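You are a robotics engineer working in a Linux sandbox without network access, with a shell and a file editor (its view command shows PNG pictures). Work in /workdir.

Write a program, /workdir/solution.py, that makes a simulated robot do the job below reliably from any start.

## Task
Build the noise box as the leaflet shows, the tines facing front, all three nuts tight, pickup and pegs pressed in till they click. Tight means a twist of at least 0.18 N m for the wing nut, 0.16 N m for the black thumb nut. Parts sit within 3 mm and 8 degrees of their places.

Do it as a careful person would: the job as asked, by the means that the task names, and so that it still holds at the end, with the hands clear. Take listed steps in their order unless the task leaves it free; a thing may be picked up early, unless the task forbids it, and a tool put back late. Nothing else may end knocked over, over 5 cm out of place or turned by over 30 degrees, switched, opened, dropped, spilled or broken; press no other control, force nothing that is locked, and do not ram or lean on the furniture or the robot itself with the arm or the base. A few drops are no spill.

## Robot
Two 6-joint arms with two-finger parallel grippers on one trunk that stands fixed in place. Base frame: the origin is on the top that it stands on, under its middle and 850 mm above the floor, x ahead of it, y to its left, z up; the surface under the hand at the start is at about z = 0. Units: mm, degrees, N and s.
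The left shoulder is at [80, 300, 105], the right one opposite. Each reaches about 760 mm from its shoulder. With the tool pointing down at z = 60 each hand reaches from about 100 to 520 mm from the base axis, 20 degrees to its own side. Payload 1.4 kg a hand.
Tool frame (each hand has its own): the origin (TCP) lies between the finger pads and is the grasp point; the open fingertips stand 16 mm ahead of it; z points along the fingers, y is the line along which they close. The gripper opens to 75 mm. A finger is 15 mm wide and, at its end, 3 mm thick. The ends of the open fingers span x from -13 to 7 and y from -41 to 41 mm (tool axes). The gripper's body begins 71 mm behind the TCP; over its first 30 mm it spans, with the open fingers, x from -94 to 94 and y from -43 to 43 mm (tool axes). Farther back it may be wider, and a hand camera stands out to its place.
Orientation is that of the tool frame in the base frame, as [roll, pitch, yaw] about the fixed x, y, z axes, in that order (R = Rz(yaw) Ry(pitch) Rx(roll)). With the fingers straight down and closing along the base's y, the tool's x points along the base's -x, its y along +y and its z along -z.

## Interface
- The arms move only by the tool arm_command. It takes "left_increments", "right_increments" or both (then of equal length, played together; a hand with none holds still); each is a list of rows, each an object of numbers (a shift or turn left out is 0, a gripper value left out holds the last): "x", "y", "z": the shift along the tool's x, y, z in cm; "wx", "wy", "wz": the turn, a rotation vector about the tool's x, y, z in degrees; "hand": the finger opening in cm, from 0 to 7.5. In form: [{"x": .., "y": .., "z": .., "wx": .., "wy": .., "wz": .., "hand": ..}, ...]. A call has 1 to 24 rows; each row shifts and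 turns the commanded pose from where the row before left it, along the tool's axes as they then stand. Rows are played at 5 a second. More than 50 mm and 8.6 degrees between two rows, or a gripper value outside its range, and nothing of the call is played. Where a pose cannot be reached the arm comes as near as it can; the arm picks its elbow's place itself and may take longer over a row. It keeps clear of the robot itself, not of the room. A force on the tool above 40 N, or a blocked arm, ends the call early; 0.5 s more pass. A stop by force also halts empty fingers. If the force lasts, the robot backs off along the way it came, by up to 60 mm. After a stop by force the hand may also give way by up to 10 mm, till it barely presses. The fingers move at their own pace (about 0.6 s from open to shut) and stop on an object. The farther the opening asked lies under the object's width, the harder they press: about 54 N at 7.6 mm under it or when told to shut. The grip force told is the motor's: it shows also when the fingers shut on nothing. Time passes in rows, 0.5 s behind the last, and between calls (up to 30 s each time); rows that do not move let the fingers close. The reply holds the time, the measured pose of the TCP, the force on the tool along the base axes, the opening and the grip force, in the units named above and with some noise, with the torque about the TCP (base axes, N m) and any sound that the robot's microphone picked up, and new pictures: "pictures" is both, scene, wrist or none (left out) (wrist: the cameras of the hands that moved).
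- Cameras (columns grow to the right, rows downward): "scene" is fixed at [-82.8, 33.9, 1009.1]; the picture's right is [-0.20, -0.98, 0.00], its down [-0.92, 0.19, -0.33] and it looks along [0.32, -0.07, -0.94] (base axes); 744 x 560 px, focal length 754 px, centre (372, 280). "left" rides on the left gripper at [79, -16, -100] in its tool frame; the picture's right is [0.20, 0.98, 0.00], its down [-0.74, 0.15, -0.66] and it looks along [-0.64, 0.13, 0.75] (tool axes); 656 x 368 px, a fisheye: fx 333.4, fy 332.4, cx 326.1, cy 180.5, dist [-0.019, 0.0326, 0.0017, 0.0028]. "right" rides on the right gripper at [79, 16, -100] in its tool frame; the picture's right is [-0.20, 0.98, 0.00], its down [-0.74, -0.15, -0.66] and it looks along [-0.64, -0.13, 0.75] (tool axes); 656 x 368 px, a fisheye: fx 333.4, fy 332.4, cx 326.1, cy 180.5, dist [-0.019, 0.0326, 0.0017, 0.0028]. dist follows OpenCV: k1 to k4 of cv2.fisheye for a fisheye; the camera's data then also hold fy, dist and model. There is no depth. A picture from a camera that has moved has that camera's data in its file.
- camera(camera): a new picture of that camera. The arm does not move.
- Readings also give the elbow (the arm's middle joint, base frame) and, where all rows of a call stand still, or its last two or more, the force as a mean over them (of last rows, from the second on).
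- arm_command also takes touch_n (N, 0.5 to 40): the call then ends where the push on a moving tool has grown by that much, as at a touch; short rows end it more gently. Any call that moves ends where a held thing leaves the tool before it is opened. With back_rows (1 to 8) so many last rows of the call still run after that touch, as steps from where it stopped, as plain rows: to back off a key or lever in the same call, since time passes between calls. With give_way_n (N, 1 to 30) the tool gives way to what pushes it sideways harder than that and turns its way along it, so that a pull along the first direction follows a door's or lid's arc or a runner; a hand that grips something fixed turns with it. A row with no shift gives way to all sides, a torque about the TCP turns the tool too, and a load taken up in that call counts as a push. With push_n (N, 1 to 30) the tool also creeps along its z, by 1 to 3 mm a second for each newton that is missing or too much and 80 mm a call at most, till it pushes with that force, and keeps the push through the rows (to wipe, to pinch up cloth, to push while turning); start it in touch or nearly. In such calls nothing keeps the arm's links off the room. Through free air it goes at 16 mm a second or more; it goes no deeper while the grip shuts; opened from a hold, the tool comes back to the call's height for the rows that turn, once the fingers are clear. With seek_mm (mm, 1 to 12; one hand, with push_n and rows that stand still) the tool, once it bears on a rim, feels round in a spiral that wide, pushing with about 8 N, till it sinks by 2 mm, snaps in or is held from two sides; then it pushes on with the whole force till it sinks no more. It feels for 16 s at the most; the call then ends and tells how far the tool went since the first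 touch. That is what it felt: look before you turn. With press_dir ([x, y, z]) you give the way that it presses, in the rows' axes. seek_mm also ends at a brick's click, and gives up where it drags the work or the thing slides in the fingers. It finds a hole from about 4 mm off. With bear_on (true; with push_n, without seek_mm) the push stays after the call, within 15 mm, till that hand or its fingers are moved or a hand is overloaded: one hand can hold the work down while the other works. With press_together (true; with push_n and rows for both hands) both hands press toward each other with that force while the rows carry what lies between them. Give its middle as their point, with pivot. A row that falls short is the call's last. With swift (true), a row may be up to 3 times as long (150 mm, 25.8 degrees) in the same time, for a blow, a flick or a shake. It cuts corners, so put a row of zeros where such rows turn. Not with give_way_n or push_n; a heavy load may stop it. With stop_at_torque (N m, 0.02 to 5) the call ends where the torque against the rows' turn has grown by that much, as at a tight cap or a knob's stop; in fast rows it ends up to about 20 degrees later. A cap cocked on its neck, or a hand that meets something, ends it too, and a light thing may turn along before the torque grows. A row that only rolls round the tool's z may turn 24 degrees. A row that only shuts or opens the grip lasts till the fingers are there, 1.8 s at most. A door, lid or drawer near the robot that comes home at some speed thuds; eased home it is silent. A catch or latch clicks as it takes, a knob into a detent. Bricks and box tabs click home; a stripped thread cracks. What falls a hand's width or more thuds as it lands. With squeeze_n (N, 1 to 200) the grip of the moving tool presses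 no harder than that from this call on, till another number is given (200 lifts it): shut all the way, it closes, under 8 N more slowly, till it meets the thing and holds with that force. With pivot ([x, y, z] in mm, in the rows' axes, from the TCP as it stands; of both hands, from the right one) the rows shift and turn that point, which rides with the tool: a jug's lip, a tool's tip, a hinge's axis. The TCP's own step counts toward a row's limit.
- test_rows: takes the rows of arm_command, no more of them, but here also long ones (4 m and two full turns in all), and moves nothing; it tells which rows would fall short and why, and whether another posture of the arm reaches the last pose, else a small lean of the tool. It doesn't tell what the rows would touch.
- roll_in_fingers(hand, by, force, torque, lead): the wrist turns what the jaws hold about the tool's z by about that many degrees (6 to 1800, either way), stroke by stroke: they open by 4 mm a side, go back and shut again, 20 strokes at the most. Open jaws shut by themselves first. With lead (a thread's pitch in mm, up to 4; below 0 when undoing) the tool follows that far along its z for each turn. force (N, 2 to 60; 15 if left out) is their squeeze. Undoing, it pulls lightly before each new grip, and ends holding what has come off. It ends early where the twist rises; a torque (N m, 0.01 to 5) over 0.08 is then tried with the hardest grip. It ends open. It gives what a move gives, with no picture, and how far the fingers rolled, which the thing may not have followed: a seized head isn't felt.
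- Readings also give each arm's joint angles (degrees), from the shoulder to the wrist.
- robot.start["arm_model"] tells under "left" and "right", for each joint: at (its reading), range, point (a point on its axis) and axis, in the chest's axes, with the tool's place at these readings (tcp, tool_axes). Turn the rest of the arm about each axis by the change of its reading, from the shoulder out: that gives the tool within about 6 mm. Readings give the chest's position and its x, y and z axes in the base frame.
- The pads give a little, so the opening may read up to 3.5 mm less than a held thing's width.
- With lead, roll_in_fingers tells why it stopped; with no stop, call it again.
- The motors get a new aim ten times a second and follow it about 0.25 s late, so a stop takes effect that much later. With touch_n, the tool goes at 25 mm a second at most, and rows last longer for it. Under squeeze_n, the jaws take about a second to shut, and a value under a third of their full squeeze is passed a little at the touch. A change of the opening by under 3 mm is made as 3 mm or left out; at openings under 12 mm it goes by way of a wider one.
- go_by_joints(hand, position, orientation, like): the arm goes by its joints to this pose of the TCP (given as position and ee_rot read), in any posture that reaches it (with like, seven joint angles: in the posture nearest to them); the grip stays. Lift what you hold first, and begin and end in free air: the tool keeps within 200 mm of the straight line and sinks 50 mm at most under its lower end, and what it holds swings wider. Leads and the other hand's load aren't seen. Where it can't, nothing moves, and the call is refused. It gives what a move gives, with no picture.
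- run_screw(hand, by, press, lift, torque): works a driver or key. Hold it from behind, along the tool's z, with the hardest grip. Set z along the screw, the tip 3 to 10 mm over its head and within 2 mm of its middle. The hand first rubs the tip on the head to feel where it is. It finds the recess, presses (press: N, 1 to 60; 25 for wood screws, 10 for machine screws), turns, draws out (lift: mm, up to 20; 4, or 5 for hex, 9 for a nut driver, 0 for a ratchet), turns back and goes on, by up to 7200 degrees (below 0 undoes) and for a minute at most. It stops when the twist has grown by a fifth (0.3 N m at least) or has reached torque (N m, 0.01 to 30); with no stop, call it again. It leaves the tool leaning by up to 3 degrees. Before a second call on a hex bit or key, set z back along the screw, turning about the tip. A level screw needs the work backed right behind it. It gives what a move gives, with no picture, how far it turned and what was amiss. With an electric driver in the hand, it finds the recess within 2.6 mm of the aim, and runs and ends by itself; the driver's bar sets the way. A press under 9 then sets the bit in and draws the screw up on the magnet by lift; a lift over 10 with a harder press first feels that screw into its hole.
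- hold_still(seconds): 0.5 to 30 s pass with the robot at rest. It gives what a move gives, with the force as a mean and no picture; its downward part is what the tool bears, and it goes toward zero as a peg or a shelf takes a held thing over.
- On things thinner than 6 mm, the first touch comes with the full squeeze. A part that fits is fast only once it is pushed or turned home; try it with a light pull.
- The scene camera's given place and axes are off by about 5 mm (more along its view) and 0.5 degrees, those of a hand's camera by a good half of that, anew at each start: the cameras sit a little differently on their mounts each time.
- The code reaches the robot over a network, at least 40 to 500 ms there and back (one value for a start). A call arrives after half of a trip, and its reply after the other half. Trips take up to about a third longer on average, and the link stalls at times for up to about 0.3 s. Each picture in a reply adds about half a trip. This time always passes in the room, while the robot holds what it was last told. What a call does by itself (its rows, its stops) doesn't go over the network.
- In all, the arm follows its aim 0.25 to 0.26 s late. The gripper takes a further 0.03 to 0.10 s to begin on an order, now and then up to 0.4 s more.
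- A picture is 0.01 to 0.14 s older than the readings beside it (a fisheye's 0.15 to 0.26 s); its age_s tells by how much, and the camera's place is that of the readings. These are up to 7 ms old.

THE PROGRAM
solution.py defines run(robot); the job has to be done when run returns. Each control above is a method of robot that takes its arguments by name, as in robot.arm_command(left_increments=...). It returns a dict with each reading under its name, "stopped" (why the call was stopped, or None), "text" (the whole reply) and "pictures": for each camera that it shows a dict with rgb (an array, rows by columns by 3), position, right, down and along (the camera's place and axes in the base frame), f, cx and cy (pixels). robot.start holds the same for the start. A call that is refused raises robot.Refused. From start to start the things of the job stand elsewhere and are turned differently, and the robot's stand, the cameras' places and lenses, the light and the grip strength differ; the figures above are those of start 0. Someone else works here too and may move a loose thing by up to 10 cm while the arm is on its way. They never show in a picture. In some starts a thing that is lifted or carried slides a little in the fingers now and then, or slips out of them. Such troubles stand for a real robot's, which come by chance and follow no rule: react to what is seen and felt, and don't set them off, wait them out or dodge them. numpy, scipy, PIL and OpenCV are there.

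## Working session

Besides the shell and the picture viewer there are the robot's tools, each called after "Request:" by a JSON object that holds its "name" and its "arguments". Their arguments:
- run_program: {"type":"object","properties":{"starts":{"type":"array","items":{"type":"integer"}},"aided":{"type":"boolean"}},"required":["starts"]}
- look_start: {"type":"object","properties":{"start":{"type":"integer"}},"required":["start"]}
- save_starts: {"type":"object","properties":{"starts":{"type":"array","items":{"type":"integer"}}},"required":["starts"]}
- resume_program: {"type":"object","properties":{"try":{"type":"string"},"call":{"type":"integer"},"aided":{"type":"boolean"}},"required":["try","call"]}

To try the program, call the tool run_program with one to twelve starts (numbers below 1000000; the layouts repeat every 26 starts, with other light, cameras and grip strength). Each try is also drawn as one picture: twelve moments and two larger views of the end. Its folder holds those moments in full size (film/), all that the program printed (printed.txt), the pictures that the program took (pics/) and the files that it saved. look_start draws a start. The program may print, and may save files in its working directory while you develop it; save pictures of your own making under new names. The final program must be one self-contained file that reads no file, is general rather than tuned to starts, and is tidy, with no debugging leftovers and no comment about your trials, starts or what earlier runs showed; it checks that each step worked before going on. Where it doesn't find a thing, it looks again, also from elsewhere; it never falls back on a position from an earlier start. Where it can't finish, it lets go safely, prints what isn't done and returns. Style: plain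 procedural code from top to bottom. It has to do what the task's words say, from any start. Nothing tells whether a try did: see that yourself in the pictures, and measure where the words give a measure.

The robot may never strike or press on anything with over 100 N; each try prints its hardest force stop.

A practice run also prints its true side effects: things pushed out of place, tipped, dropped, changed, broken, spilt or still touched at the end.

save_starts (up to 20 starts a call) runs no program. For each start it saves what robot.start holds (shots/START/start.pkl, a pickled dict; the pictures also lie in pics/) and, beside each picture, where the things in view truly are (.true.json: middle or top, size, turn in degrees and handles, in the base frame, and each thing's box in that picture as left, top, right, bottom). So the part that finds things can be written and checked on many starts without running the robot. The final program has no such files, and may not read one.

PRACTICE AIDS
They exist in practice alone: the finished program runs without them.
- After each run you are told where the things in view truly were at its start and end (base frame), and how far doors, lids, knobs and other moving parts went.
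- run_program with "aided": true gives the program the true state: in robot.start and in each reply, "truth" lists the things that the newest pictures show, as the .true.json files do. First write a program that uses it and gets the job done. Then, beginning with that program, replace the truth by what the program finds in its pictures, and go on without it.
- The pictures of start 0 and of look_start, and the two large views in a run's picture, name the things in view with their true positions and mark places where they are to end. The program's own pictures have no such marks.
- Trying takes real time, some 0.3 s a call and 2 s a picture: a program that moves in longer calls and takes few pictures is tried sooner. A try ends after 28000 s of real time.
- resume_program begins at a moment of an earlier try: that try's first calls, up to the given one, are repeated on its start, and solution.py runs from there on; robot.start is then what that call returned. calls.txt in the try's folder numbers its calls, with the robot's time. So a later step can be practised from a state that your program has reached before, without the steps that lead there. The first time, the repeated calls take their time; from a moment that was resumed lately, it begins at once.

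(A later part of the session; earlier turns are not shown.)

```bash
cd /workdir; cat src/d_vision.py src/e_belief.py src/f_motion.py
```

```text
# ---------------------------------------------------------------- fitting shapes to pictures

def prepare(picture):
    """Adds a smoothed image and a field of edge directions (by the doubled angle) to a picture."""
    picture = dict(picture)
    image = cv2.GaussianBlur(np.asarray(picture['rgb'], np.float32), (0, 0), 0.6)
    gx, gy = cv2.Sobel(image, -1, 1, 0, scale=0.125), cv2.Sobel(image, -1, 0, 1, scale=0.125)
    xx, yy, xy = (gx * gx).sum(-1), (gy * gy).sum(-1), (gx * gy).sum(-1)
    power = np.sqrt(xx + yy + 1e-3)
    field = np.dstack([xx - yy, 2 * xy]) / (power * (power + 5))[..., None]
    picture.update(image=image, field=field)
    return picture


def hidden(solids, eye, points, grow):
    """Which points lie behind one of the solids (each given by its planes), as seen from the eye."""
    behind = np.zeros(len(points), bool)
    for planes in solids:
        start = planes[:, :3] @ eye + planes[:, 3] - grow
        change = (points - eye) @ planes[:, :3].T
        crossing = -start / np.where(np.abs(change) < 1e-9, 1e-9, change)
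        enter = np.where(change < 0, crossing, 0).max(1)
        leave = np.where(change >= 0, crossing, 1).min(1)
        behind |= np.maximum(enter, 0) < np.minimum(leave, 1)
    return behind


def outline(picture, shape, X, blockers=(), spacing=3.0):
    """The edge points of a shape at pose X (camera frame) that should show, with their normals in the picture.

    Blockers are (shape, pose) pairs that may stand in the way. The normals of the rim point outward."""
    eye = inverse(X)[:3, 3]
    sight = eye - shape['points']
    front_a, front_b = (shape['face_a'] * sight).sum(1) > 0, (shape['face_b'] * sight).sum(1) > 0
    seen = length(np.cross(shape['steps'], sight)) / length(sight) ** 2 * picture['f']
    k = np.flatnonzero(((front_a != front_b) | (front_a & shape['crease'])) & (shape['rank'] < seen / spacing))
    pixels = project(picture, place(X, shape['points'][k]))
    k = k[((pixels > 3) & (pixels < np.array(picture['image'].shape[1::-1]) - 4)).all(1)]
    k = k[~hidden(shape['planes'], eye, shape['points'][k], -0.08)]
    for other, Y in blockers:
        k = k[~hidden(other['planes'], inverse(Y)[:3, 3], place(inverse(Y) @ X, shape['points'][k]), 1.0)]
    points, steps = shape['points'][k], shape['steps'][k]
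    outward = np.cross(steps, sight[k])
    outward *= np.where((outward * (shape['face_a'][k] + shape['face_b'][k])).sum(1) < 0, -1, 1)[:, None]
    pixels = project(picture, place(X, points))
    along = project(picture, place(X, points + 0.1 * steps)) - pixels
    normals = along[:, ::-1] * (1, -1) / (length(along)[:, None] + 1e-12)
    aside = project(picture, place(X, points + 0.1 * outward / length(outward)[:, None])) - pixels
    normals *= np.where((normals * aside).sum(1) < 0, -1, 1)[:, None]
    return {'points': points, 'pixels': pixels, 'normals': normals, 'rim': front_a[k] != front_b[k]}


def agreement(field, pixels, normals):
    """How well the picture's edges at these pixels run across these normals, from -1 to 1."""
    found = sample(field, pixels)
    x, y = normals[..., 0], normals[..., 1]
    return found[..., 0] * (x * x - y * y) + found[..., 1] * 2 * x * y


def scan(picture, shape, starts, span, blockers=()):
    """Tries the shape on a grid of shifts along its x and y, around each of some poses; gives the best and its score."""
    scale = picture['f'] / length(starts[0][:3, 3])
    step = max(1.5 / scale, span / 12)
    field = cv2.GaussianBlur(picture['field'], (0, 0), 0.4 * step * scale)
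    steps = np.arange(-int(span / step), int(span / step) + 1) * step
    grid = np.array(list(itertools.product(steps, steps, [0])))
    best, best_pose = -1.0, starts[0]
    for X in starts:
        edge = outline(picture, shape, X, blockers)
        if len(edge['points']) < 8:
            continue
        keep = slice(None, None, 1 + len(edge['points']) // 200)
        points = place(X, edge['points'][None, keep] + grid[:, None]).astype(np.float32)
        scores = agreement(field, project(picture, points), edge['normals'][None, keep]).mean(1)
        if scores.max() > best:
            best, best_pose = scores.max(), X @ shift(*grid[scores.argmax()])
    return best_pose, best


def nearest_edges(picture, pixels, normals, reach):
    """For each point, how far along its normal the likeliest edge lies, and how clear that edge is."""
    offsets = np.arange(-reach - 1.5, reach + 1.6, 0.5)
    line = pixels[:, None] + offsets[:, None] * normals[:, None]
    aside = (normals[:, ::-1] * (1, -1))[:, None]
    profile = sum(sample(picture['image'], line + k * aside) for k in (-1, 0, 1)) / 3
    slope = length(profile[:, 4:] - profile[:, :-4])
    before, middle, after = slope[:, :-2], slope[:, 1:-1], slope[:, 2:]
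    clear = middle / (middle + 12) * (agreement(picture['field'], line[:, 3:-3], normals[:, None]) > 0.1)
    clear *= (middle >= before) & (middle > after)
    rows = np.arange(len(pixels))
    k = (clear * np.exp(-0.7 * (offsets[3:-3] / reach) ** 2)).argmax(1)
    a, b, c = before[rows, k], middle[rows, k], after[rows, k]
    return offsets[3:-3][k] + 0.25 * np.clip((a - c) / np.minimum(a - 2 * b + c, -1e-3), -2, 2), clear[rows, k]


def fit(picture, shape, X, doubt, blockers=(), reaches=(6, 4, 2.5, 2)):
    """Moves a shape onto the picture's edges, as far as the covariance of its pose (in its own frame) allows.

    Gives the pose, what the picture alone tells about it (an information matrix), and the share of its edges found."""
    prior = np.linalg.inv(block_diag(doubt, 0.25 ** 2))
    v, start = np.zeros(7), X
    for reach in reaches:
        edge = outline(picture, shape, X, blockers)
        points, pixels, normals = edge['points'], edge['pixels'], edge['normals']
        if len(points) < 12:
            return {'pose': X, 'information': np.zeros((6, 6)), 'share': 0.0, 'count': 0, 'edge': edge}
        offsets, clear = nearest_edges(picture, pixels, normals, reach)
        push = np.stack([((project(picture, place(X, points + 0.01 * e)) - pixels) * normals).sum(1) / 0.01
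                         for e in np.eye(3)], 1)
        J = np.c_[push, np.radians(np.cross(points, push)), edge['rim']]
        offsets += J[:, :6] @ v[:6]
        for width in np.maximum(reach / np.array([1.5, 2.5, 4]), 0.6):
            weights = (clear > 0.3) * clear / (1 + ((offsets - J @ v) / width) ** 2) ** 2 / width ** 2
            information = J.T @ (J * weights[:, None])
            v = np.linalg.solve(information + prior, J.T @ (weights * offsets))
        X = start @ twist(v)
    found = (clear > 0.3) & (np.abs(offsets - J @ v) < 1)
    information = information[:6, :6] - np.outer(information[6, :6], information[6, :6]) / (information + prior)[6, 6]
    return {'pose': X, 'information': information, 'share': found.mean(), 'count': found.sum(), 'edge': edge,
            'residual': np.where(clear > 0.3, offsets - J @ v, 9), 'grow': v[6], 'offsets': offsets - J[:, :6] @ v[:6]}


# ---------------------------------------------------------------- where the hands truly are

# The belief is a Kalman filter. For each arm it holds the joints' offsets, their give under gravity, the camera's
# seat, the lean of the arm's base and a passing error of each joint; then x, y and yaw of the box and of one part.
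ARM_MEAN = np.r_[np.zeros(6), 0.07, 0.07, 1.0, 1.0, np.zeros(14)]
PASSING = np.array([0.06, 0.05, 0.06, 0.08, 0.08, 0.08])
ARM_SPREAD = np.r_[np.full(6, 2.0), 0.1, 0.1, 1.0, 1.0, 2.5, 2.5, 5, 0.35, 0.35, 0.35, 0.5, 0.5, PASSING]
SLOT = {'left': np.arange(24), 'right': np.arange(24, 48), 'box': np.arange(48, 51), 'part': np.arange(51, 54)}
BACKLASH = np.array([0.14, 0, 0, 0.03, 0.04, 0.02])

belief = {}
arms = {}
session = {}


def true_tool(hand, q=None, mean=None):
    """The tool's true pose at the joint readings q (by default the present ones)."""
    x = (belief['mean'] if mean is None else mean)[SLOT[hand]]
    q = arms[hand]['q'] if q is None else q
    give = np.r_[0, x[6:10], 0] * gravity_torques(hand, q)
    base = shift(60, 300 * SIDE[hand], 0)
    lean = base @ pose(rx(x[16]) @ ry(x[17])) @ inverse(base)
    return lean @ link_poses(hand, q + x[:6] + give + x[18:24] + arms[hand]['slack'])[-1]


def camera_seat(hand, mean=None):
    return arms[hand]['seat'] @ twist((belief['mean'] if mean is None else mean)[SLOT[hand]][10:16])


def true_camera(hand, mean=None):
    return true_tool(hand, None, mean) @ camera_seat(hand, mean)


def landmark(slot, mean=None):
    x, y, yaw = (belief['mean'] if mean is None else mean)[SLOT[slot]]
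    return pose(rz(yaw), (x, y, belief['height'][slot]))


def set_landmark(slot, T, spread):
    """Starts a landmark afresh at pose T."""
    k = SLOT[slot]
    belief['mean'][k], belief['height'][slot] = (T[0, 3], T[1, 3], yaw_of(T)), T[2, 3]
    belief['cov'][k, :], belief['cov'][:, k] = 0, 0
    belief['cov'][k, k] = np.square(spread)


def slopes(predict, mean, indices):
    """A predicted pose, and how it changes (in its own frame) with the belief."""
    X, H = predict(mean), np.zeros((6, len(mean)))
    for k in indices:
        H[:, k] = untwist(inverse(X) @ predict(mean + 0.01 * (np.arange(len(mean)) == k))) / 0.01
    return X, H


def learn(predict, indices, found):
    """Corrects the belief with a pose that was found in a picture."""
    prior, mean = np.linalg.inv(belief['cov']), belief['mean']
    for _ in range(3):
        X, H = slopes(predict, mean, indices)
        pull = H.T @ found['information']
        cov = np.linalg.inv(prior + pull @ H)
        mean = mean + cov @ (pull @ untwist(inverse(X) @ found['pose']) + prior @ (belief['mean'] - mean))
    belief.update(mean=mean, cov=(cov + cov.T) / 2)


def joints_for(hand, T):
    """The joint readings at which the tool truly stands at T; None where the arm does not get there."""
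    aim = T
    for _ in range(3):
        q = solve_joints(hand, aim)
        if q is None:
            return None
        aim = aim @ inverse(true_tool(hand, q)) @ T
    return q if (q > JOINT_LOW + 3).all() and (q < JOINT_HIGH - 3).all() else None


def read_joints(hand, reply):
    T = pose(Rotation.from_euler('xyz', reply[hand + '_ee_rot'], degrees=True).as_matrix(), reply[hand + '_position'])
    q = np.array(reply[hand + '_joint angles'], float)[[0, 1, 3, 4, 5, 6]]
    links = link_poses(hand, q)
    weights = np.repeat([0.3, 0.9], 3)
    J = jacobian(hand, links, links[6, :3, 3]) * weights[:, None]
    return q + np.linalg.solve(J.T @ J + np.eye(6), J.T @ (gap(links[6], T) * weights)), T


def note(reply):
    """Takes over the readings of a reply."""
    for hand, arm in arms.items():
        q = read_joints(hand, reply)[0]
        moved = q - arm['q']
        arm.update(q=q, opening=reply[hand + '_opening'], slack=np.clip(arm['slack'] - moved, -BACKLASH, BACKLASH))
        keep, k = np.exp(-length(moved) / 20), SLOT[hand][18:]
        belief['mean'][k] *= keep
        belief['cov'][k, :] *= keep
        belief['cov'][:, k] *= keep
        belief['cov'][k, k] += (1 - keep ** 2) * PASSING ** 2
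    session['reply'] = reply
    return reply


def given_pose(picture):
    U, _, V = np.linalg.svd(np.array([picture['right'], picture['down'], picture['along']], float).T)
    return pose(U @ V, picture['position'])


def begin(robot):
    session.update(robot=robot)
    belief.update(mean=np.r_[ARM_MEAN, ARM_MEAN, np.zeros(6)], height={'box': 0.0, 'part': 0.0},
                  cov=np.diag(np.r_[ARM_SPREAD, ARM_SPREAD, np.ones(6)] ** 2))
    for hand in SIDE:
        q, T = read_joints(hand, robot.start)
        arms[hand] = {'q': q, 'aim': q, 'slack': np.zeros(6), 'stick': np.zeros((2, 6)), 'load': None,
                      'seat': inverse(T) @ given_pose(robot.start['pictures'][hand])}
    note(robot.start)


# ---------------------------------------------------------------- moving

# The joints stick. A joint rests quietly when its aim lies REST from it; it trails its aim by DRAG while it moves;
# and a pulse of one row moves it by PULSE_GAIN times what the pulse has beyond its threshold.
REST = np.array([0, -0.08, -0.22, 0, 0, 0])
DRAG = np.array([0.55, 1.2, 1.1, 1.4, 1.15, 1.05])
THRESHOLD = np.array([0.24, 0.3, 0.7, 0.7, 0.52, 0.45])
PULSE_GAIN = np.array([0.33, 0.55, 0.48, 0.41, 0.34, 0.4])
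STEP_GAIN = np.array([0.75, 0.87, 0.79, 0.56, 0.66, 0.57])
SCATTER = np.array([0.12, 0.18, 0.25, 0.14, 0.08, 0.12])


def resume(hand):
    """Sets the arm's aim to where the arm is, when it is not known after a call that ended early."""
    q = np.clip(arms[hand]['q'] + REST, JOINT_LOW + 1, JOINT_HIGH - 1)
    T = link_poses(hand, q)[-1]
    note(session['robot'].go_by_joints(hand=hand, position=T[:3, 3].tolist(), orientation=Rotation.from_matrix(
        T[:3, :3]).as_euler('xyz', degrees=True).tolist()))
    arms[hand]['aim'] = q


def play(hand, aims, opening=None, **options):
    """Sends the arm's aim through a list of joint angles, one row each. False if that was cut short."""
    rows, last = [], arms[hand]['aim']
    for aim in np.clip(aims, JOINT_LOW + 0.5, JOINT_HIGH - 0.5):
        step = untwist(inverse(link_poses(hand, last)[-1]) @ link_poses(hand, aim)[-1])
        parts = int(max(length(step[:3]) / 45, length(step[3:]) / 8)) + 1
        poses = [link_poses(hand, q)[-1] for q in np.linspace(last, aim, parts + 1)]
        for A, B in zip(poses, poses[1:]):
            step = untwist(inverse(A) @ B) / (10, 10, 10, 1, 1, 1)
            rows.append(dict(zip(('x', 'y', 'z', 'wx', 'wy', 'wz'), step.tolist())))
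        last = aim
    if opening is not None:
        rows[0]['hand'] = float(np.clip(opening, 0, 75)) / 10
    for part in np.array_split(rows, np.ceil(len(rows) / 24)):
        reply = note(session['robot'].arm_command(**{hand + '_increments': list(part)}, **options))
        if reply['stopped'] or 'out of reach' in reply['text']:
            resume(hand)
            return False
    arms[hand]['aim'] = last
    return True


def follow(hand, corners, speed=150, opening=None, **options):
    """Moves through a list of joint angles at an even pace (mm/s), leading each joint by its drag."""
    path = np.array([arms[hand]['q'], *corners])
    tips = np.array([link_poses(hand, q)[-1][:3, 3] for q in path])
    moves = np.diff(path, axis=0)
    spans = np.maximum(length(np.diff(tips, axis=0)), 4.5 * np.abs(moves).max(1)) + 1e-6
    marks = np.r_[0, np.cumsum(spans)]
    count = int(marks[-1] / (speed * 0.2)) + 3
    progress = np.cumsum(np.minimum(np.minimum(np.arange(count) + 1, np.arange(count, 0, -1)), 3))
    stops = progress / progress[-1] * marks[-1]
    aims = np.stack([np.interp(stops, marks, column) for column in path.T], 1) + REST
    ahead = np.stack([np.interp(stops, marks, column) - np.interp(stops - 25, marks, column) for column in path.T], 1)
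    led = aims + DRAG * np.clip(ahead / 0.5, -1, 1)
    return play(hand, [*led, led[-1], led[-1], aims[-1], aims[-1]], opening, **options)


def line_of_joints(hand, A, B):
    """Joint angles along the straight line from pose A to pose B; None if it leaves the arm's reach."""
    step = gap(A, B)
    parts = int(max(length(step[:3]) / 15, length(step[3:]) / 10)) + 1
    path = [joints_for(hand, pose(twist(step * k / parts)[:3, :3] @ A[:3, :3], A[:3, 3] + step[:3] * k / parts))
            for k in range(1, parts + 1)]
    return None if any(q is None for q in path) else path


def glide(hand, T, speed=60, opening=None):
    """Moves the tool straight to pose T."""
    path = line_of_joints(hand, true_tool(hand), T)
    return path is not None and follow(hand, path, speed, opening)


def nudge(hand, wish):
    """Moves the joints by small amounts, with pulses, and learns from it how hard each one sticks."""
    arm = arms[hand]
    start, sign = arm['q'], np.sign(wish)
    wish = wish + np.where(sign == 0, 0, arm['slack'] + sign * BACKLASH)
    side = (sign > 0).astype(int), np.arange(6)
    threshold = THRESHOLD + arm['stick'][side]
    threshold[1] += 0.12 * abs(gravity_torques(hand, start)[1])
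    pulse = sign * (threshold + (1 - STEP_GAIN) * np.minimum(np.abs(wish), 1.5)) / PULSE_GAIN
    aims = [start + REST]
    for group in ((1, 1, 0, 0, 1, 0), (0, 0, 1, 0, 0, 0), (0, 0, 0, 1, 0, 1)):
        if (sign * group).any():
            aims += [aims[-1] + (wish + pulse) * group, aims[-1] + wish * group]
    play(hand, aims + aims[-1:])
    short = sign * (wish - (arm['q'] - start))
    arm['stick'][side] = np.clip(arm['stick'][side] + 0.5 * np.clip(short, -0.3, 0.3), -0.35, 0.6)


def miss(hand, T, point):
    """How far a point of the tool, and the tool's turn, are from where they would be at pose T."""
    return gap(true_tool(hand) @ shift(*point), T @ shift(*point))


def settle(hand, T, tolerance, point=(0, 0, 0), tries=10):
    """Nudges the tool to pose T, till a point of it is within the tolerance (shifts and turns, base axes)."""
    for count in range(tries):
        error = miss(hand, T, point) / tolerance
        if max(length(error[:2]), abs(error[2]), np.abs(error[3:]).max() / 1.5) < 1 + 0.06 * count:
            return True
        links = link_poses(hand, arms[hand]['q'])
        J = jacobian(hand, links, place(links[6], point)) / np.array(tolerance)[:, None]
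        best, wish = np.inf, None
        for chosen in itertools.product((0, 1), repeat=6):
            K = J * chosen
            step = np.linalg.solve(K.T @ K + 0.01 * np.eye(6), K.T @ error)
            cost = np.sum((error - K @ step) ** 2) + np.sum((K * SCATTER) ** 2) * (0.6 if count else 0.2)
            if any(chosen) and cost < best:
                best, wish = cost, step
        if np.abs(wish).max() > 2.5:
            follow(hand, [arms[hand]['q'] + wish], 40)
        else:
            nudge(hand, wish)
    return False


def set_fingers(hand, opening, **options):
    play(hand, [arms[hand]['aim']] * 3, opening, **options)
    return arms[hand]['opening']


def snap(camera):
    return prepare(session['robot'].camera(camera=camera)['pictures'][camera])
```

```bash
cd /workdir; cat src/g_planning.py src/h_seeing.py src/i_steps.py; cat dev/exp6.py dev/dbg.py
```

```text
# ---------------------------------------------------------------- planning

PARKED = np.array([0.0, -25, 80, 75, 90, 0])


def tool_pose(tips, heading, tilt):
    """The pose with the fingertips at a point, the camera facing one way and the fingers leaning that way."""
    return shift(0, 0, abs(tilt) / 10) @ pose(rz(heading) @ ry(180 - tilt), tips) @ inverse(TIPS)


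def azimuth_of(hand, point):
    return np.degrees(np.arctan2(point[1] - 300 * SIDE[hand], point[0] - 60))


def hand_balls(hand, opening):
    """Balls (x, y, z, radius) in the tool's frame that cover the fingers, the gripper's body and the camera."""
    balls = []
    for z in np.linspace(16, -68, 15):
        thickness = np.interp(-z, (-16, 11, 55), (3, 7.4, 26))
        back = np.interp(-z, (-16, 6, 71), (-5, -24, -85))
        balls += [(x, side * (opening / 2 + y), z, 0) for x in np.linspace(back, 7.4, int((7.4 - back) / 7) + 2)
                  for y in (0, thickness) for side in (1, -1)]
    balls += [(x, y, -86, 16) for x in range(-80, 0, 17) for y in range(-40, 41, 20)]
    balls += [(-44, 0, z, 40) for z in (-115, -150, -185)] + [(x, -12 * SIDE[hand], -128, 24) for x in (10, 35, 60)]
    return np.array(balls + [(79, -16 * SIDE[hand], -106, 26)], float)


def load_balls(name, T):
    points = SHAPES[name]['points']
    points = place(T, points[SHAPES[name]['rank'] < 120 / len(points)])
    return np.c_[points, np.zeros(len(points))]


def arm_balls(links):
    """Balls along the upper arm (the first six), the forearm and the wrist."""
    joints = links[1:5, :3, 3]
    points = np.vstack([np.linspace(a, b, count) for a, b, count in zip(joints, joints[1:], (6, 7, 2))])
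    return np.c_[points, np.repeat([38.0, 45.0], (6, 9))]


def obstacles(hand, name=None, tips=None):
    """What an arm has to keep off: solids as (planes, lowest corner, highest corner), and the balls of the other arm.

    Leaves out a part, and all that lies lower than the fingertips or right between them."""
    solids = []
    for shape, T in [(SHAPES[other], T) for other, T in layout().items() if other != name] + [(ROOM, np.eye(4))]:
        for corners, planes in zip(shape['solids'], shape['planes']):
            corners, planes = place(T, corners), planes @ inverse(T)
            if tips is None or (corners[:, 2].max() > tips[2] and not hidden([planes], tips, tips[None] - (0, 0, 9), 1)):
                solids.append((planes, corners.min(0), corners.max(0)))
    other = 'left' if hand == 'right' else 'right'
    links = link_poses(other, arms[other]['q'] if tips is None else PARKED)
    body = hand_balls(other, 75)[::-3]
    return solids, np.vstack([arm_balls(links), np.c_[place(links[6], body[:, :3]), body[:, 3] + 8]]) + (0, 0, 0, 15)


def clearance(hand, q, balls, around, most=40.0):
    """The least room between the obstacles and the arm at readings q, with these balls on its tool."""
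    solids, other_arm = around
    own_arm = arm_balls(link_poses(hand, q))
    on_tool = np.c_[place(true_tool(hand, q), balls[:, :3]), balls[:, 3]]
    every = np.vstack([on_tool, own_arm[2:]])
    centres, radii = every[:, :3], every[:, 3]
    low, high = (centres - radii[:, None]).min(0) - most, (centres + radii[:, None]).max(0) + most
    room = most
    for planes, first, last in solids:
        if (first < high).all() and (last > low).all():
            outside = length(np.maximum(np.maximum(first - centres, centres - last), 0)) - radii
            near = outside < room
            if near.any():
                beyond = (centres[near] @ planes[:, :3].T + planes[:, 3]).max(1) - radii[near]
                room = min(room, np.where(beyond < 0, beyond, np.maximum(beyond, outside[near])).min())
    base = np.array([(60, 300 * SIDE[hand] + y, z, radius) for y, z, radius in
                     ((0, 25, 45), (0, 60, 45), (-70, -25, 45), (70, -25, 45))])
    for mine, theirs in ((every, other_arm), (on_tool, np.vstack([own_arm[:6], base]))):
        room = min(room, (cdist(mine[:, :3], theirs[:, :3]) - mine[:, 3:] - theirs[:, 3]).min())
    return room


def raised(hand, T, height):
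    """Joint angles for the tool that much over pose T, with the fingers leaning outward as far as that needs."""
    azimuth = azimuth_of(hand, T[:3, 3])
    for lean in range(0, 61, 4):
        q = joints_for(hand, pose(rz(azimuth) @ ry(-lean) @ rz(-azimuth) @ T[:3, :3], T[:3, 3] + (0, 0, height)))
        if q is not None:
            return q
    return None


def carried_balls(hand):
    load = arms[hand]['load']
    balls = hand_balls(hand, arms[hand]['opening'])
    return np.vstack([balls, load_balls(load['name'], load['pose'])]) if load else balls


def route(hand, goal):
    """The corners of a roomy and short way to the joint angles of the goal; None if there is none."""
    start, balls, around = arms[hand]['q'], carried_balls(hand), obstacles(hand)
    least = min(clearance(hand, start, balls, around), clearance(hand, goal, balls, around), 12) - 3
    leave, arrive = ([q] + [raised(hand, true_tool(hand, q), height) for height in (35, 80, 140)] for q in (start, goal))
    drawn_in = [np.r_[q[0], PARKED[1:5], q[5]] for q in (start, goal)]
    nodes = [q for q in leave + drawn_in + arrive[::-1] if q is not None]
    best = [(0.0, [])]
    for k, end in enumerate(nodes[1:], 1):
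        choices = [(np.inf, [])]
        for (cost, corners), begin_at in zip(best, nodes[:k]):
            span = 5 * np.abs(end - begin_at).max()
            steps = np.linspace(begin_at, end, int(span / 22) + 2)
            cost += span + 20
            for q in steps[1:]:
                if cost >= min(choices, key=lambda choice: choice[0])[0]:
                    break
                room = min(clearance(hand, q, balls, around), place(true_tool(hand, q), balls[:, :3])[:, 2].min() + 10)
                cost += np.inf if room < least else (40 - room) ** 2 * 0.006 * span / (len(steps) - 1)
            choices.append((cost, corners + [end]))
        best.append(min(choices, key=lambda choice: choice[0]))
    return best[-1][1] if np.isfinite(best[-1][0]) else None


def travel(hand, goal, opening=None):
    corners = None if goal is None else route(hand, goal)
    return corners is not None and follow(hand, corners, 150, opening)


def site_cost(hand, T, balls, around, rise, roll=0):
    """How awkward it is to come straight down on pose T from that much over it."""
    path = [joints_for(hand, shift(0, 0, height) @ T) for height in (-4, 0, rise / 2, rise)]
    if any(q is None for q in path):
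        return np.inf
    room = min(clearance(hand, q, balls, around, 20) for q in path[1:])
    if room < 1:
        return np.inf
    return 150 / room + ((path[0][5] - roll * SIDE[hand]) / 60) ** 2 + max(length(T[:2, 3] - (60, 300 * SIDE[hand])) - 380, 0) / 40


def open_width(name):
    return min(GRIPS[name][1] + 22, 75)


def seat_pose(name, height=0):
    return landmark('box') @ shift(*SEATS[name]) @ shift(0, 0, height)


def entry_height(name):
    """How high over its seat a part is when it meets its bolt or hole."""
    x, y, z = SEATS[name]
    return {STUDS[0][1]: STUD_TIP, POST[1]: POST_TIP}.get(y, 0) - z


def plan_grip(name):
    """The best hand for a part, the tool's pose in the part's frame, and how the part is turned on its seat."""
    tips, width = GRIPS[name]
    anyhow = range(0, 360, 15)
    headings = {'bridge': (0, 180), 'comb': (0, 180)}.get(name, (0, 180) if 'wing' in name else anyhow)
    best = (np.inf, None)
    for hand in SIDE:
        at_pick, at_seat = (obstacles(hand, name, place(T, tips)) for T in (things[name], seat_pose(name)))
        wide, narrow = hand_balls(hand, open_width(name)), hand_balls(hand, width + 10)
        for tilt in (0, 8, -8, 16, -16, 24, -24, 32, -32):
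            lean_cost = (tilt / 8) ** 2 * 0.7
            if lean_cost + 15 > best[0]:
                break
            picks = {h: site_cost(hand, things[name] @ tool_pose(tips, h, tilt), wide, at_pick, 25) for h in headings}
            if min(picks.values()) == np.inf:
                continue
            seats = {h: site_cost(hand, seat_pose(name) @ tool_pose(tips, h, tilt), narrow, at_seat, entry_height(name) + 12,
                                  90 if 'nut' in name else 0)
                     for h in (headings if name in ('bridge', 'comb') else anyhow)}
            for a, b in itertools.product(picks, seats):
                cost = picks[a] + seats[b] + lean_cost
                if cost < best[0] and (a == b or name != 'comb'):
                    best = (cost, {'hand': hand, 'grip': tool_pose(tips, a, tilt), 'turn': b - a,
                                   'info': (round(picks[a], 1), round(seats[b], 1), tilt, a, b)})
    return best[1]


# ---------------------------------------------------------------- looking

def in_the_way(hand, name):
    """The shapes that may hide a thing from a hand's camera, with their poses in the camera's frame."""
    view, seat, load = inverse(true_camera(hand)), inverse(camera_seat(hand)), arms[hand]['load']
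    blockers = [(gripper_shape(arms[hand]['opening']), seat)]
    if load and load['name'] != name:
        blockers.append((SHAPES[load['name']], seat @ load['pose']))
    return blockers + [(SHAPES[other], view @ T) for other, T in layout().items() if other not in (name, 'leaflet')]


def blur(information, spread):
    """What is left of an information matrix when the measurement has a further error of this spread."""
    return np.linalg.solve(np.eye(6) + information @ np.diag(np.square(spread)), information)


def see_fingers(hand, picture):
    """Learns from the fingers' edges how the camera sits on the hand."""
    shape, seat = finger_edges(arms[hand]['opening']), SLOT[hand][10:16]

    def predict(mean):
        return inverse(camera_seat(hand, mean))
    X, H = slopes(predict, belief['mean'], seat)
    X = scan(picture, shape, [shift(0, 0, depth) @ X for depth in (-8, -4, 0, 4, 8)], 7)[0]
    found = fit(picture, shape, X, H @ belief['cov'] @ H.T + np.diag([1, 1, 1, 0.1, 0.1, 0.1]) ** 2)
    if found['share'] > 0.6:
        learn(predict, seat, found)
    return found['share'] > 0.6


def see(hand, picture, name):
    """Finds the box, or the part that is the landmark, near where it is expected and learns from it."""
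    slot = 'box' if name == 'box' else 'part'
    shape, blockers, indices = SHAPES[name], in_the_way(hand, name), np.r_[SLOT[hand], SLOT[slot]]

    def predict(mean):
        return inverse(true_camera(hand, mean)) @ landmark(slot, mean)
    X, H = slopes(predict, belief['mean'], indices)
    doubt = H @ belief['cov'] @ H.T
    spread, reaches = np.sqrt(np.diag(doubt)), (6, 4, 2.5, 2)
    if len(outline(picture, shape, X, blockers)['points']) < (150 if slot == 'box' else 20):
        return False
    if spread[:3].max() > 1.5:
        turns = np.arange(-2, 3) * spread[5] if spread[5] > 1 else [0]
        depths = (0, -15, 15) if spread[2] > 6 else [0]
        X = scan(picture, shape, [X @ pose(rz(turn), (0, 0, z)) for turn in turns for z in depths],
                 min(3 * spread[:2].max() + 2, 40), blockers)[0]
        reaches = (12, 9) + reaches if spread[2] > 3 else reaches
    found = fit(picture, shape, X, 4 * doubt + np.diag([0.5, 0.5, 0.5, 0.2, 0.2, 0.2]) ** 2, blockers, reaches)
    if found['share'] < 0.45:
        return False
    found['information'] = blur(found['information'], (0.1, 0.1, 0.15, 0.05, 0.05, 0.05) if slot == 'box' else
                                (0.15, 0.15, 1.5, 3, 3, 0.5))
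    learn(predict, indices, found)
    return True


def see_load(hand, picture, spread):
    """Finds the held part anew; it may have slid by this spread, along the tool's axes at the fingertips."""
    load, seat = arms[hand]['load'], camera_seat(hand)
    shape, blockers = SHAPES[load['name']], in_the_way(hand, load['name'])
    tips = inverse(load['pose']) @ TIPS
    A = np.array([untwist(tips @ twist(0.01 * axis) @ inverse(tips)) / 0.01 for axis in np.eye(6)]).T * spread
    found = fit(picture, shape, inverse(seat) @ load['pose'], A @ A.T, blockers)
    if found['share'] > 0.45:
        load['pose'] = seat @ found['pose']
    return found['share'] > 0.45


def see_mounted(hand, picture, name, spread):
    """Finds a part on the box anew; it may be off by this spread along its own axes."""
    box, shape, blockers = inverse(true_camera(hand)) @ landmark('box'), SHAPES[name], in_the_way(hand, name)
    X = box @ mounted[name]
    turns = np.arange(-2, 3) * spread[5] / 1.5 if spread[5] > 2 else [0]
    heights = np.arange(-int(2 * spread[2]), int(2 * spread[2]) + 1)
    start = scan(picture, shape, [X @ pose(rz(turn), (0, 0, z)) for turn in turns for z in heights], 0, blockers)[0]
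    found = fit(picture, shape, start, np.diag(np.square(spread)), blockers, (4, 2.5, 2))
    if found['share'] > 0.45:
        mounted[name] = inverse(box) @ found['pose']
    return found['share'] > 0.45


# ---------------------------------------------------------------- the steps

FINE = np.array([0.4, 0.4, 0.8, 1.2, 1.2, 1.2])


def need(done, complaint):
    if not done:
        raise RuntimeError(complaint)


def park(hand):
    if np.abs(arms[hand]['q'] - PARKED).max() > 5:
        need(travel(hand, PARKED), f'the {hand} arm found no way to its rest')


def calibrate(hand):
    """Shows the fingers and the box to a hand's camera from several places."""
    side = SIDE[hand]
    for k, (x, y, z, turn) in enumerate(((-40, 30, 170, 0), (-40, 30, 170, 0), (-90, 0, 150, 45), (-10, 50, 130, -45),
                                         (-70, 40, 115, 0))):
        tips = place(landmark('box'), (x * side, y, z))
        travel(hand, raised(hand, tool_pose(tips, azimuth_of(hand, tips) + turn * side, 0), 0)) if k != 1 else None
        if k < 3:
            set_fingers(hand, 50 if k == 1 else 75)
        picture = snap(hand)
        if k < 2:
            see_fingers(hand, picture)
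        see(hand, picture, 'box')


def look_at_part(hand, name):
    picture = snap(hand)
    see(hand, picture, 'box')
    seen = see(hand, picture, name)
    things[name] = landmark('part')
    return seen


def pick(name):
    plan = plan_grip(name)
    need(plan, f'no room to take the {name}')
    hand, grip = plan['hand'], plan['grip']
    park('left' if hand == 'right' else 'right')
    need(travel(hand, raised(hand, things[name] @ grip, 55), open_width(name)), f'no way to the {name}')
    set_landmark('part', things[name], (4, 4, 0.01 if name not in ('bridge', 'comb') and 'wing' not in name else 4))
    need(look_at_part(hand, name), f'the {name} is not seen')
    follow(hand, [joints_for(hand, shift(0, 0, 22) @ things[name] @ grip)], 80)
    look_at_part(hand, name)
    glide(hand, shift(0, 0, 2) @ things[name] @ grip)
    look_at_part(hand, name)
    settle(hand, things[name] @ grip, (0.7, 0.7, 0.8, 1.2, 1.2, 1.5))
    look_at_part(hand, name)
    settle(hand, things[name] @ grip, (0.8, 0.8, 0.9, 1.4, 1.4, 1.8))
    set_fingers(hand, 0)
    see(hand, snap(hand), 'box')
    offset = untwist(inverse(true_tool(hand) @ TIPS) @ things.pop(name) @ grip @ TIPS) * (1, 0, 1, 0, 1, 0)
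    arms[hand]['load'] = {'name': name, 'pose': TIPS @ twist(offset) @ inverse(grip @ TIPS), 'turn': plan['turn']}
    glide(hand, shift(0, 0, 22) @ true_tool(hand))
    see_load(hand, snap(hand), (0.7, 0.3, 0.3, 0.5, 1, 0.5))
    return hand


def tool_over_seat(hand, height):
    load = arms[hand]['load']
    return seat_pose(load['name'], height) @ pose(rz(load['turn'])) @ inverse(load['pose'])


def load_in_box(hand):
    return inverse(landmark('box')) @ true_tool(hand) @ arms[hand]['load']['pose']


def look_at_seat(hand):
    picture = snap(hand)
    see(hand, picture, 'box')
    return see_load(hand, picture, (0.2, 0.1, 0.1, 0.2, 0.4, 0.2))


def thread_on(hand):
    """Brings the held part onto its bolt or into its hole."""
    load = arms[hand]['load']
    name = load['name']
    crown = CROWNS.get(name, 0)
    entry = entry_height(name) - crown
    tolerance = FINE * (1, 1, 1, 1, 1, 0.6 if name in ('bridge', 'comb') else 4)

    def come_to(height, slack=1.0, tries=10):
        settle(hand, tool_over_seat(hand, entry + height), tolerance * slack, place(load['pose'], (0, 0, crown)), tries)
        look_at_seat(hand)
    need(travel(hand, joints_for(hand, tool_over_seat(hand, entry + crown + 12))), f'no way for the {name} to its place')
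    look_at_seat(hand)
    if crown:
        glide(hand, tool_over_seat(hand, entry + 9), 30)
    for attempt in range(3):
        come_to(4, 1.6)
        come_to(2)
        come_to(1.5)
        come_to(-3, tries=2)
        come_to(-6, tries=2)
        if load_in_box(hand)[2, 3] - SEATS[name][2] < entry - (1.8 if 'nut' in name else 2.8):
            return True
    return False


def let_go(hand, opening):
    name = arms[hand]['load']['name']
    X = load_in_box(hand)
    mounted[name], arms[hand]['load'] = pose(rz(yaw_of(X)), (*SEATS[name][:2], X[2, 3])), None
    set_fingers(hand, opening)


def look_at_mounted(hand, name, spread):
    picture = snap(hand)
    box_may_slide(0.5)
    see(hand, picture, 'box')
    return see_mounted(hand, picture, name, spread)


def box_may_slide(spread):
    k = SLOT['box']
    belief['cov'][k, k] += (spread ** 2, spread ** 2, (spread / 2) ** 2)


def back_off(hand):
    follow(hand, [raised(hand, true_tool(hand), 15), raised(hand, true_tool(hand), 45)], 80)


def press(hand, force):
    """Pushes straight down with the tool; tells whether a click was heard."""
    down = -link_poses(hand, arms[hand]['q'])[-1][2, :3]
    reply = note(session['robot'].arm_command(**{hand + '_increments': [{'z': 0.0}] * 12}, push_n=force,
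                                              press_dir=down.tolist()))
    return 'click' in reply['text']


def swing(hand, T, name, angles, rise=0):
    """Joint angles for the tool at pose T, turned about a nut's bolt by each angle, as far as the arm gets."""
    axis, path = seat_pose(name), []
    for angle in angles:
        q = joints_for(hand, axis @ pose(rz(angle), (0, 0, rise)) @ inverse(axis) @ T)
        if q is None or abs(q[5]) > 110 or (path and abs(q[5] - path[-1][5]) > 30):
            break
        path.append(q)
    return path


def twist_of(hand):
    return session['reply'][hand + '_wrist_torque'][2]


def turn_nut(hand, name):
    """Turns the gripped nut as far as the wrist goes, or till it is tight. Gives the angle and whether it is tight."""
    start = true_tool(hand)
    path = swing(hand, start, name, range(-6, -200, -6), -6)
    tight = False
    if not (follow(hand, path, 200, stop_at_torque=0.12) and twist_of(hand) < 0.2):
        for q in swing(hand, true_tool(hand), name, range(-6, -200, -6), -8):
            play(hand, [q + REST] * 3)
            tight = twist_of(hand) > (0.42 if 'wing' in name else 0.34)
            if tight:
                break
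    return (yaw_of(start) - yaw_of(true_tool(hand)) + 30) % 360 - 30, tight


def nut_grip(name, heading):
    return landmark('box') @ mounted[name] @ tool_pose(GRIPS[name][0], heading, 0)


def screw_down(hand):
    """Screws down the nut that the hand holds on its bolt."""
    name = arms[hand]['load']['name']
    wide = 48 if 'wing' in name else 40
    angle, tight = turn_nut(hand, name)
    let_go(hand, wide)
    for stroke in range(50):
        mounted[name][:2, 3] = SEATS[name][:2]
        mounted[name][:3, :3] = rz(yaw_of(mounted[name]))
        if tight:
            return hand
        choices = [(len(swing(side, nut_grip(name, heading), name, range(0, -200, -10))) + 3 * (side == hand), side, heading)
                   for side in SIDE for heading in ((0, 180) if 'wing' in name else range(0, 360, 20))]
        _, side, heading = max(choices)
        back = swing(side, nut_grip(name, heading), name, range(0, -200, -10), 3)
        near = np.argmin([np.abs(q - arms[side]['q']).max() for q in back])
        if np.abs(back[near] - arms[side]['q']).max() < 25:
            follow(side, back[near::-1], 200)
        else:
            back_off(hand)
            if side != hand:
                park(hand)
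            travel(side, raised(side, nut_grip(name, heading), 30), wide)
            look_at_mounted(side, name, (0.05, 0.05, 1, 0.2, 0.2, 4 if 'wing' in name else 0.01))
            glide(side, shift(0, 0, 3) @ nut_grip(name, heading))
        hand = side
        look_at_mounted(hand, name, (0.05, 0.05, 0.7, 0.2, 0.2, 3 if 'wing' in name else 0.01))
        settle(hand, nut_grip(name, heading), (1, 1, 1, 1.5, 1.5, 4), TIPS[:3, 3])
        set_fingers(hand, 0)
        angle, tight = turn_nut(hand, name)
        set_fingers(hand, wide)
        mounted[name] = mounted[name] @ pose(rz(-angle), (0, 0, -angle / 360))
    return None


def mount(name):
    hand = pick(name)
    need(thread_on(hand), f'the {name} does not go on')
    if 'nut' in name:
        hand = screw_down(hand)
    else:
        glide(hand, tool_over_seat(hand, -3), 30)
        box_may_slide(1)
        look_at_seat(hand)
        if name == 'pickup' or name in SOCKETS:
            for force in (10, 18, 26, 32):
                if press(hand, force):
                    break
            resume(hand)
            look_at_seat(hand)
        let_go(hand, min(GRIPS[name][1] + 12, 75))
    look_at_mounted(hand, name, (0.1, 0.1, 1.5, 0.5, 0.5, 0.5))
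    back_off(hand)
    look_at_mounted(hand, name, (0.1, 0.1, 1.5, 0.5, 0.5, 0.5))


from dbg import *
def run(robot):
    R = hook(robot); start_true(robot, R)
    for h in SIDE: lib.calibrate(h); lib.park(h)
    for name in SEATS:
        save('before ' + name)
        for k in range(2):
            try: lib.mount(name); break
            except RuntimeError as e:
                log('FAILED', e); print('FAILED', e)
                if 'not seen' not in str(e): return
                T = true_things(robot.camera(camera='scene')['truth']); R.n += 1; LOG['kscene'] = LOG.get('kscene', 0) + 1
                if name in T: things[name] = T[name]
    for h in SIDE: lib.park(h)
"""wraps lib functions for logging"""
from tru import *
from rec import Rec
import sys, time, traceback
LOG = {}
def log(*a):
    print(f"[{LOG['R'].n} {session['reply']['time_s']:.0f}s]", *a, file=LOG['f']); LOG['f'].flush()
def wrap_fn(name, after):
    f = getattr(lib, name)
    def g(*a, **k):
        n = LOG['R'].n; r = f(*a, **k); after(r, LOG['R'].n - n, *a, **k); return r
    setattr(lib, name, g)
def fmt(v): return '[' + ' '.join(f'{x:.1f}' for x in np.ravel(v)) + ']'
def hook(robot):
    R = Rec(robot); LOG.update(R=R, f=open('log.txt', 'w'), fits=open('fits.pkl', 'wb'), last=None)
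    def a_fit(r, n, picture, shape, X, doubt, blockers=(), reaches=None):
        name = next((k for k, s in SHAPES.items() if s is shape), 'fingers'); LOG['last'] = (r, untwist(inverse(X) @ r['pose']))
        h = LOG.get('cam')
        pickle.dump(dict(name=name, n=R.n, cam=h, pose=r['pose'], start=X, share=r['share'], pixels=r['edge']['pixels'], residual=r.get('residual'), k=LOG.get('k' + str(h)), grow=r.get('grow'),
                         C=true_camera(h) if h in SIDE else None, seat=camera_seat(h) if h in SIDE else None, opening=arms[h]['opening'] if h in SIDE else None, held=bool(h in SIDE and arms[h]['load']), layout=layout()), LOG['fits']); LOG['fits'].flush()
    wrap_fn('fit', a_fit)
    def a_snap(r, n, cam): LOG['cam'] = cam; LOG['k' + cam] = LOG.get('k' + cam, 0) + 1; LOG['last'] = None
    wrap_fn('snap', a_snap)
    def a_see(r, n, hand, picture, name, *a, **k):
        if LOG['last']: F, d = LOG['last']; log('  see', name, r, f"{F['share']:.2f}", F['count'], fmt(d), f"grow {F.get('grow', 0):.2f}")
        LOG['last'] = None
    wrap_fn('see', a_see)
    def a_load(r, n, hand, *a, **k):
        F, d = LOG['last']; L = arms[hand]['load']; X = lib.load_in_box(hand)
        log('  load', r, f"{F['share']:.2f}", F['count'], fmt(d), 'rel seat', fmt(untwist(inverse(shift(*SEATS[L['name']]) @ pose(rz(L['turn']))) @ X)), 'open', arms[hand]['opening'], 'F', fmt(session['reply'][hand + '_wrist_force']))
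    wrap_fn('see_load', a_load)
    def a_mounted(r, n, hand, picture, name, *a, **k):
        F, d = LOG['last']; log('  mounted', name, r, f"{F['share']:.2f}", F['count'], 'rel seat', fmt(untwist(inverse(shift(*SEATS[name])) @ mounted[name])))
    wrap_fn('see_mounted', a_mounted)
    wrap_fn('press', lambda r, n, hand, f: log(' press', f, r, 'F', fmt(session['reply'][hand + '_wrist_force']), 'z', fmt(lib.load_in_box(hand)[:3, 3] - SEATS[arms[hand]['load']['name']]) if arms[hand]['load'] else '', session['reply']['text'].split('chest axes')[-1][55:].replace('\n', ' | ')))
    wrap_fn('turn_nut', lambda r, n, hand, name: log(' turned', hand, f'{r[0]:.0f}', r[1], n, 'Tz', session['reply'][hand + '_wrist_torque'][2], 'box', fmt(belief['mean'][SLOT['box']])))
    wrap_fn('settle', lambda r, n, hand, T, tol, point=(0, 0, 0), *a, **k: log(' settle', r, n, fmt(miss(hand, T, point))))
    wrap_fn('glide', lambda r, n, hand, T, *a, **k: log(' glide', r, fmt(miss(hand, T, (0, 0, 0)))))
    wrap_fn('travel', lambda r, n, hand, q, *a, **k: log(' travel', hand, r, fmt(miss(hand, true_tool(hand, q), (0, 0, 0))) if q is not None else None))
    wrap_fn('plan_grip', lambda r, n, name, *a, **k: log('PLAN', name, r and (r['hand'], [float(x) for x in r['info']])))
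    def a_note(r, n, reply):
        for l in reply.get('text', '').split('\n'):
            if 'sound' in l.lower() or 'hear' in l.lower() or 'microphone' in l.lower(): log('SOUND', l)
        if reply.get('stopped'): log('STOP', reply['stopped'])
    wrap_fn('note', a_note)
    return R
def truth_now(robot):
    return robot.camera(camera='scene').get('truth')
def start_true(robot, R):
    begin(R); T = true_things(robot.start['truth']); add_stand(T)
    set_landmark('box', T.pop('box'), (4, 4, 1.5)); things.update(T); things['leaflet'] = find_leaflet(robot.start)[0]
    for h in SIDE: resume(h)
def save(tag=''):
    pickle.dump((belief, arms, things, mounted, {k: v for k, v in session.items() if k not in ('robot', 'reply')}), open(f'state{LOG["R"].n + LOG.get("base", 0)}.pkl', 'wb')); log('STATE', LOG['R'].n + LOG.get('base', 0), tag)
def restore(R, run, n):
    import glob
    S = pickle.load(open(glob.glob(f'/workdir/runs/{run}*/state{n}.pkl')[0], 'rb'))
    for d, s in zip((belief, arms, things, mounted, session), S): d.update(s)
    session.update(robot=R, reply=dict(R.start, time_s=R.start.get('time_s', 0))); LOG['base'] = n
```

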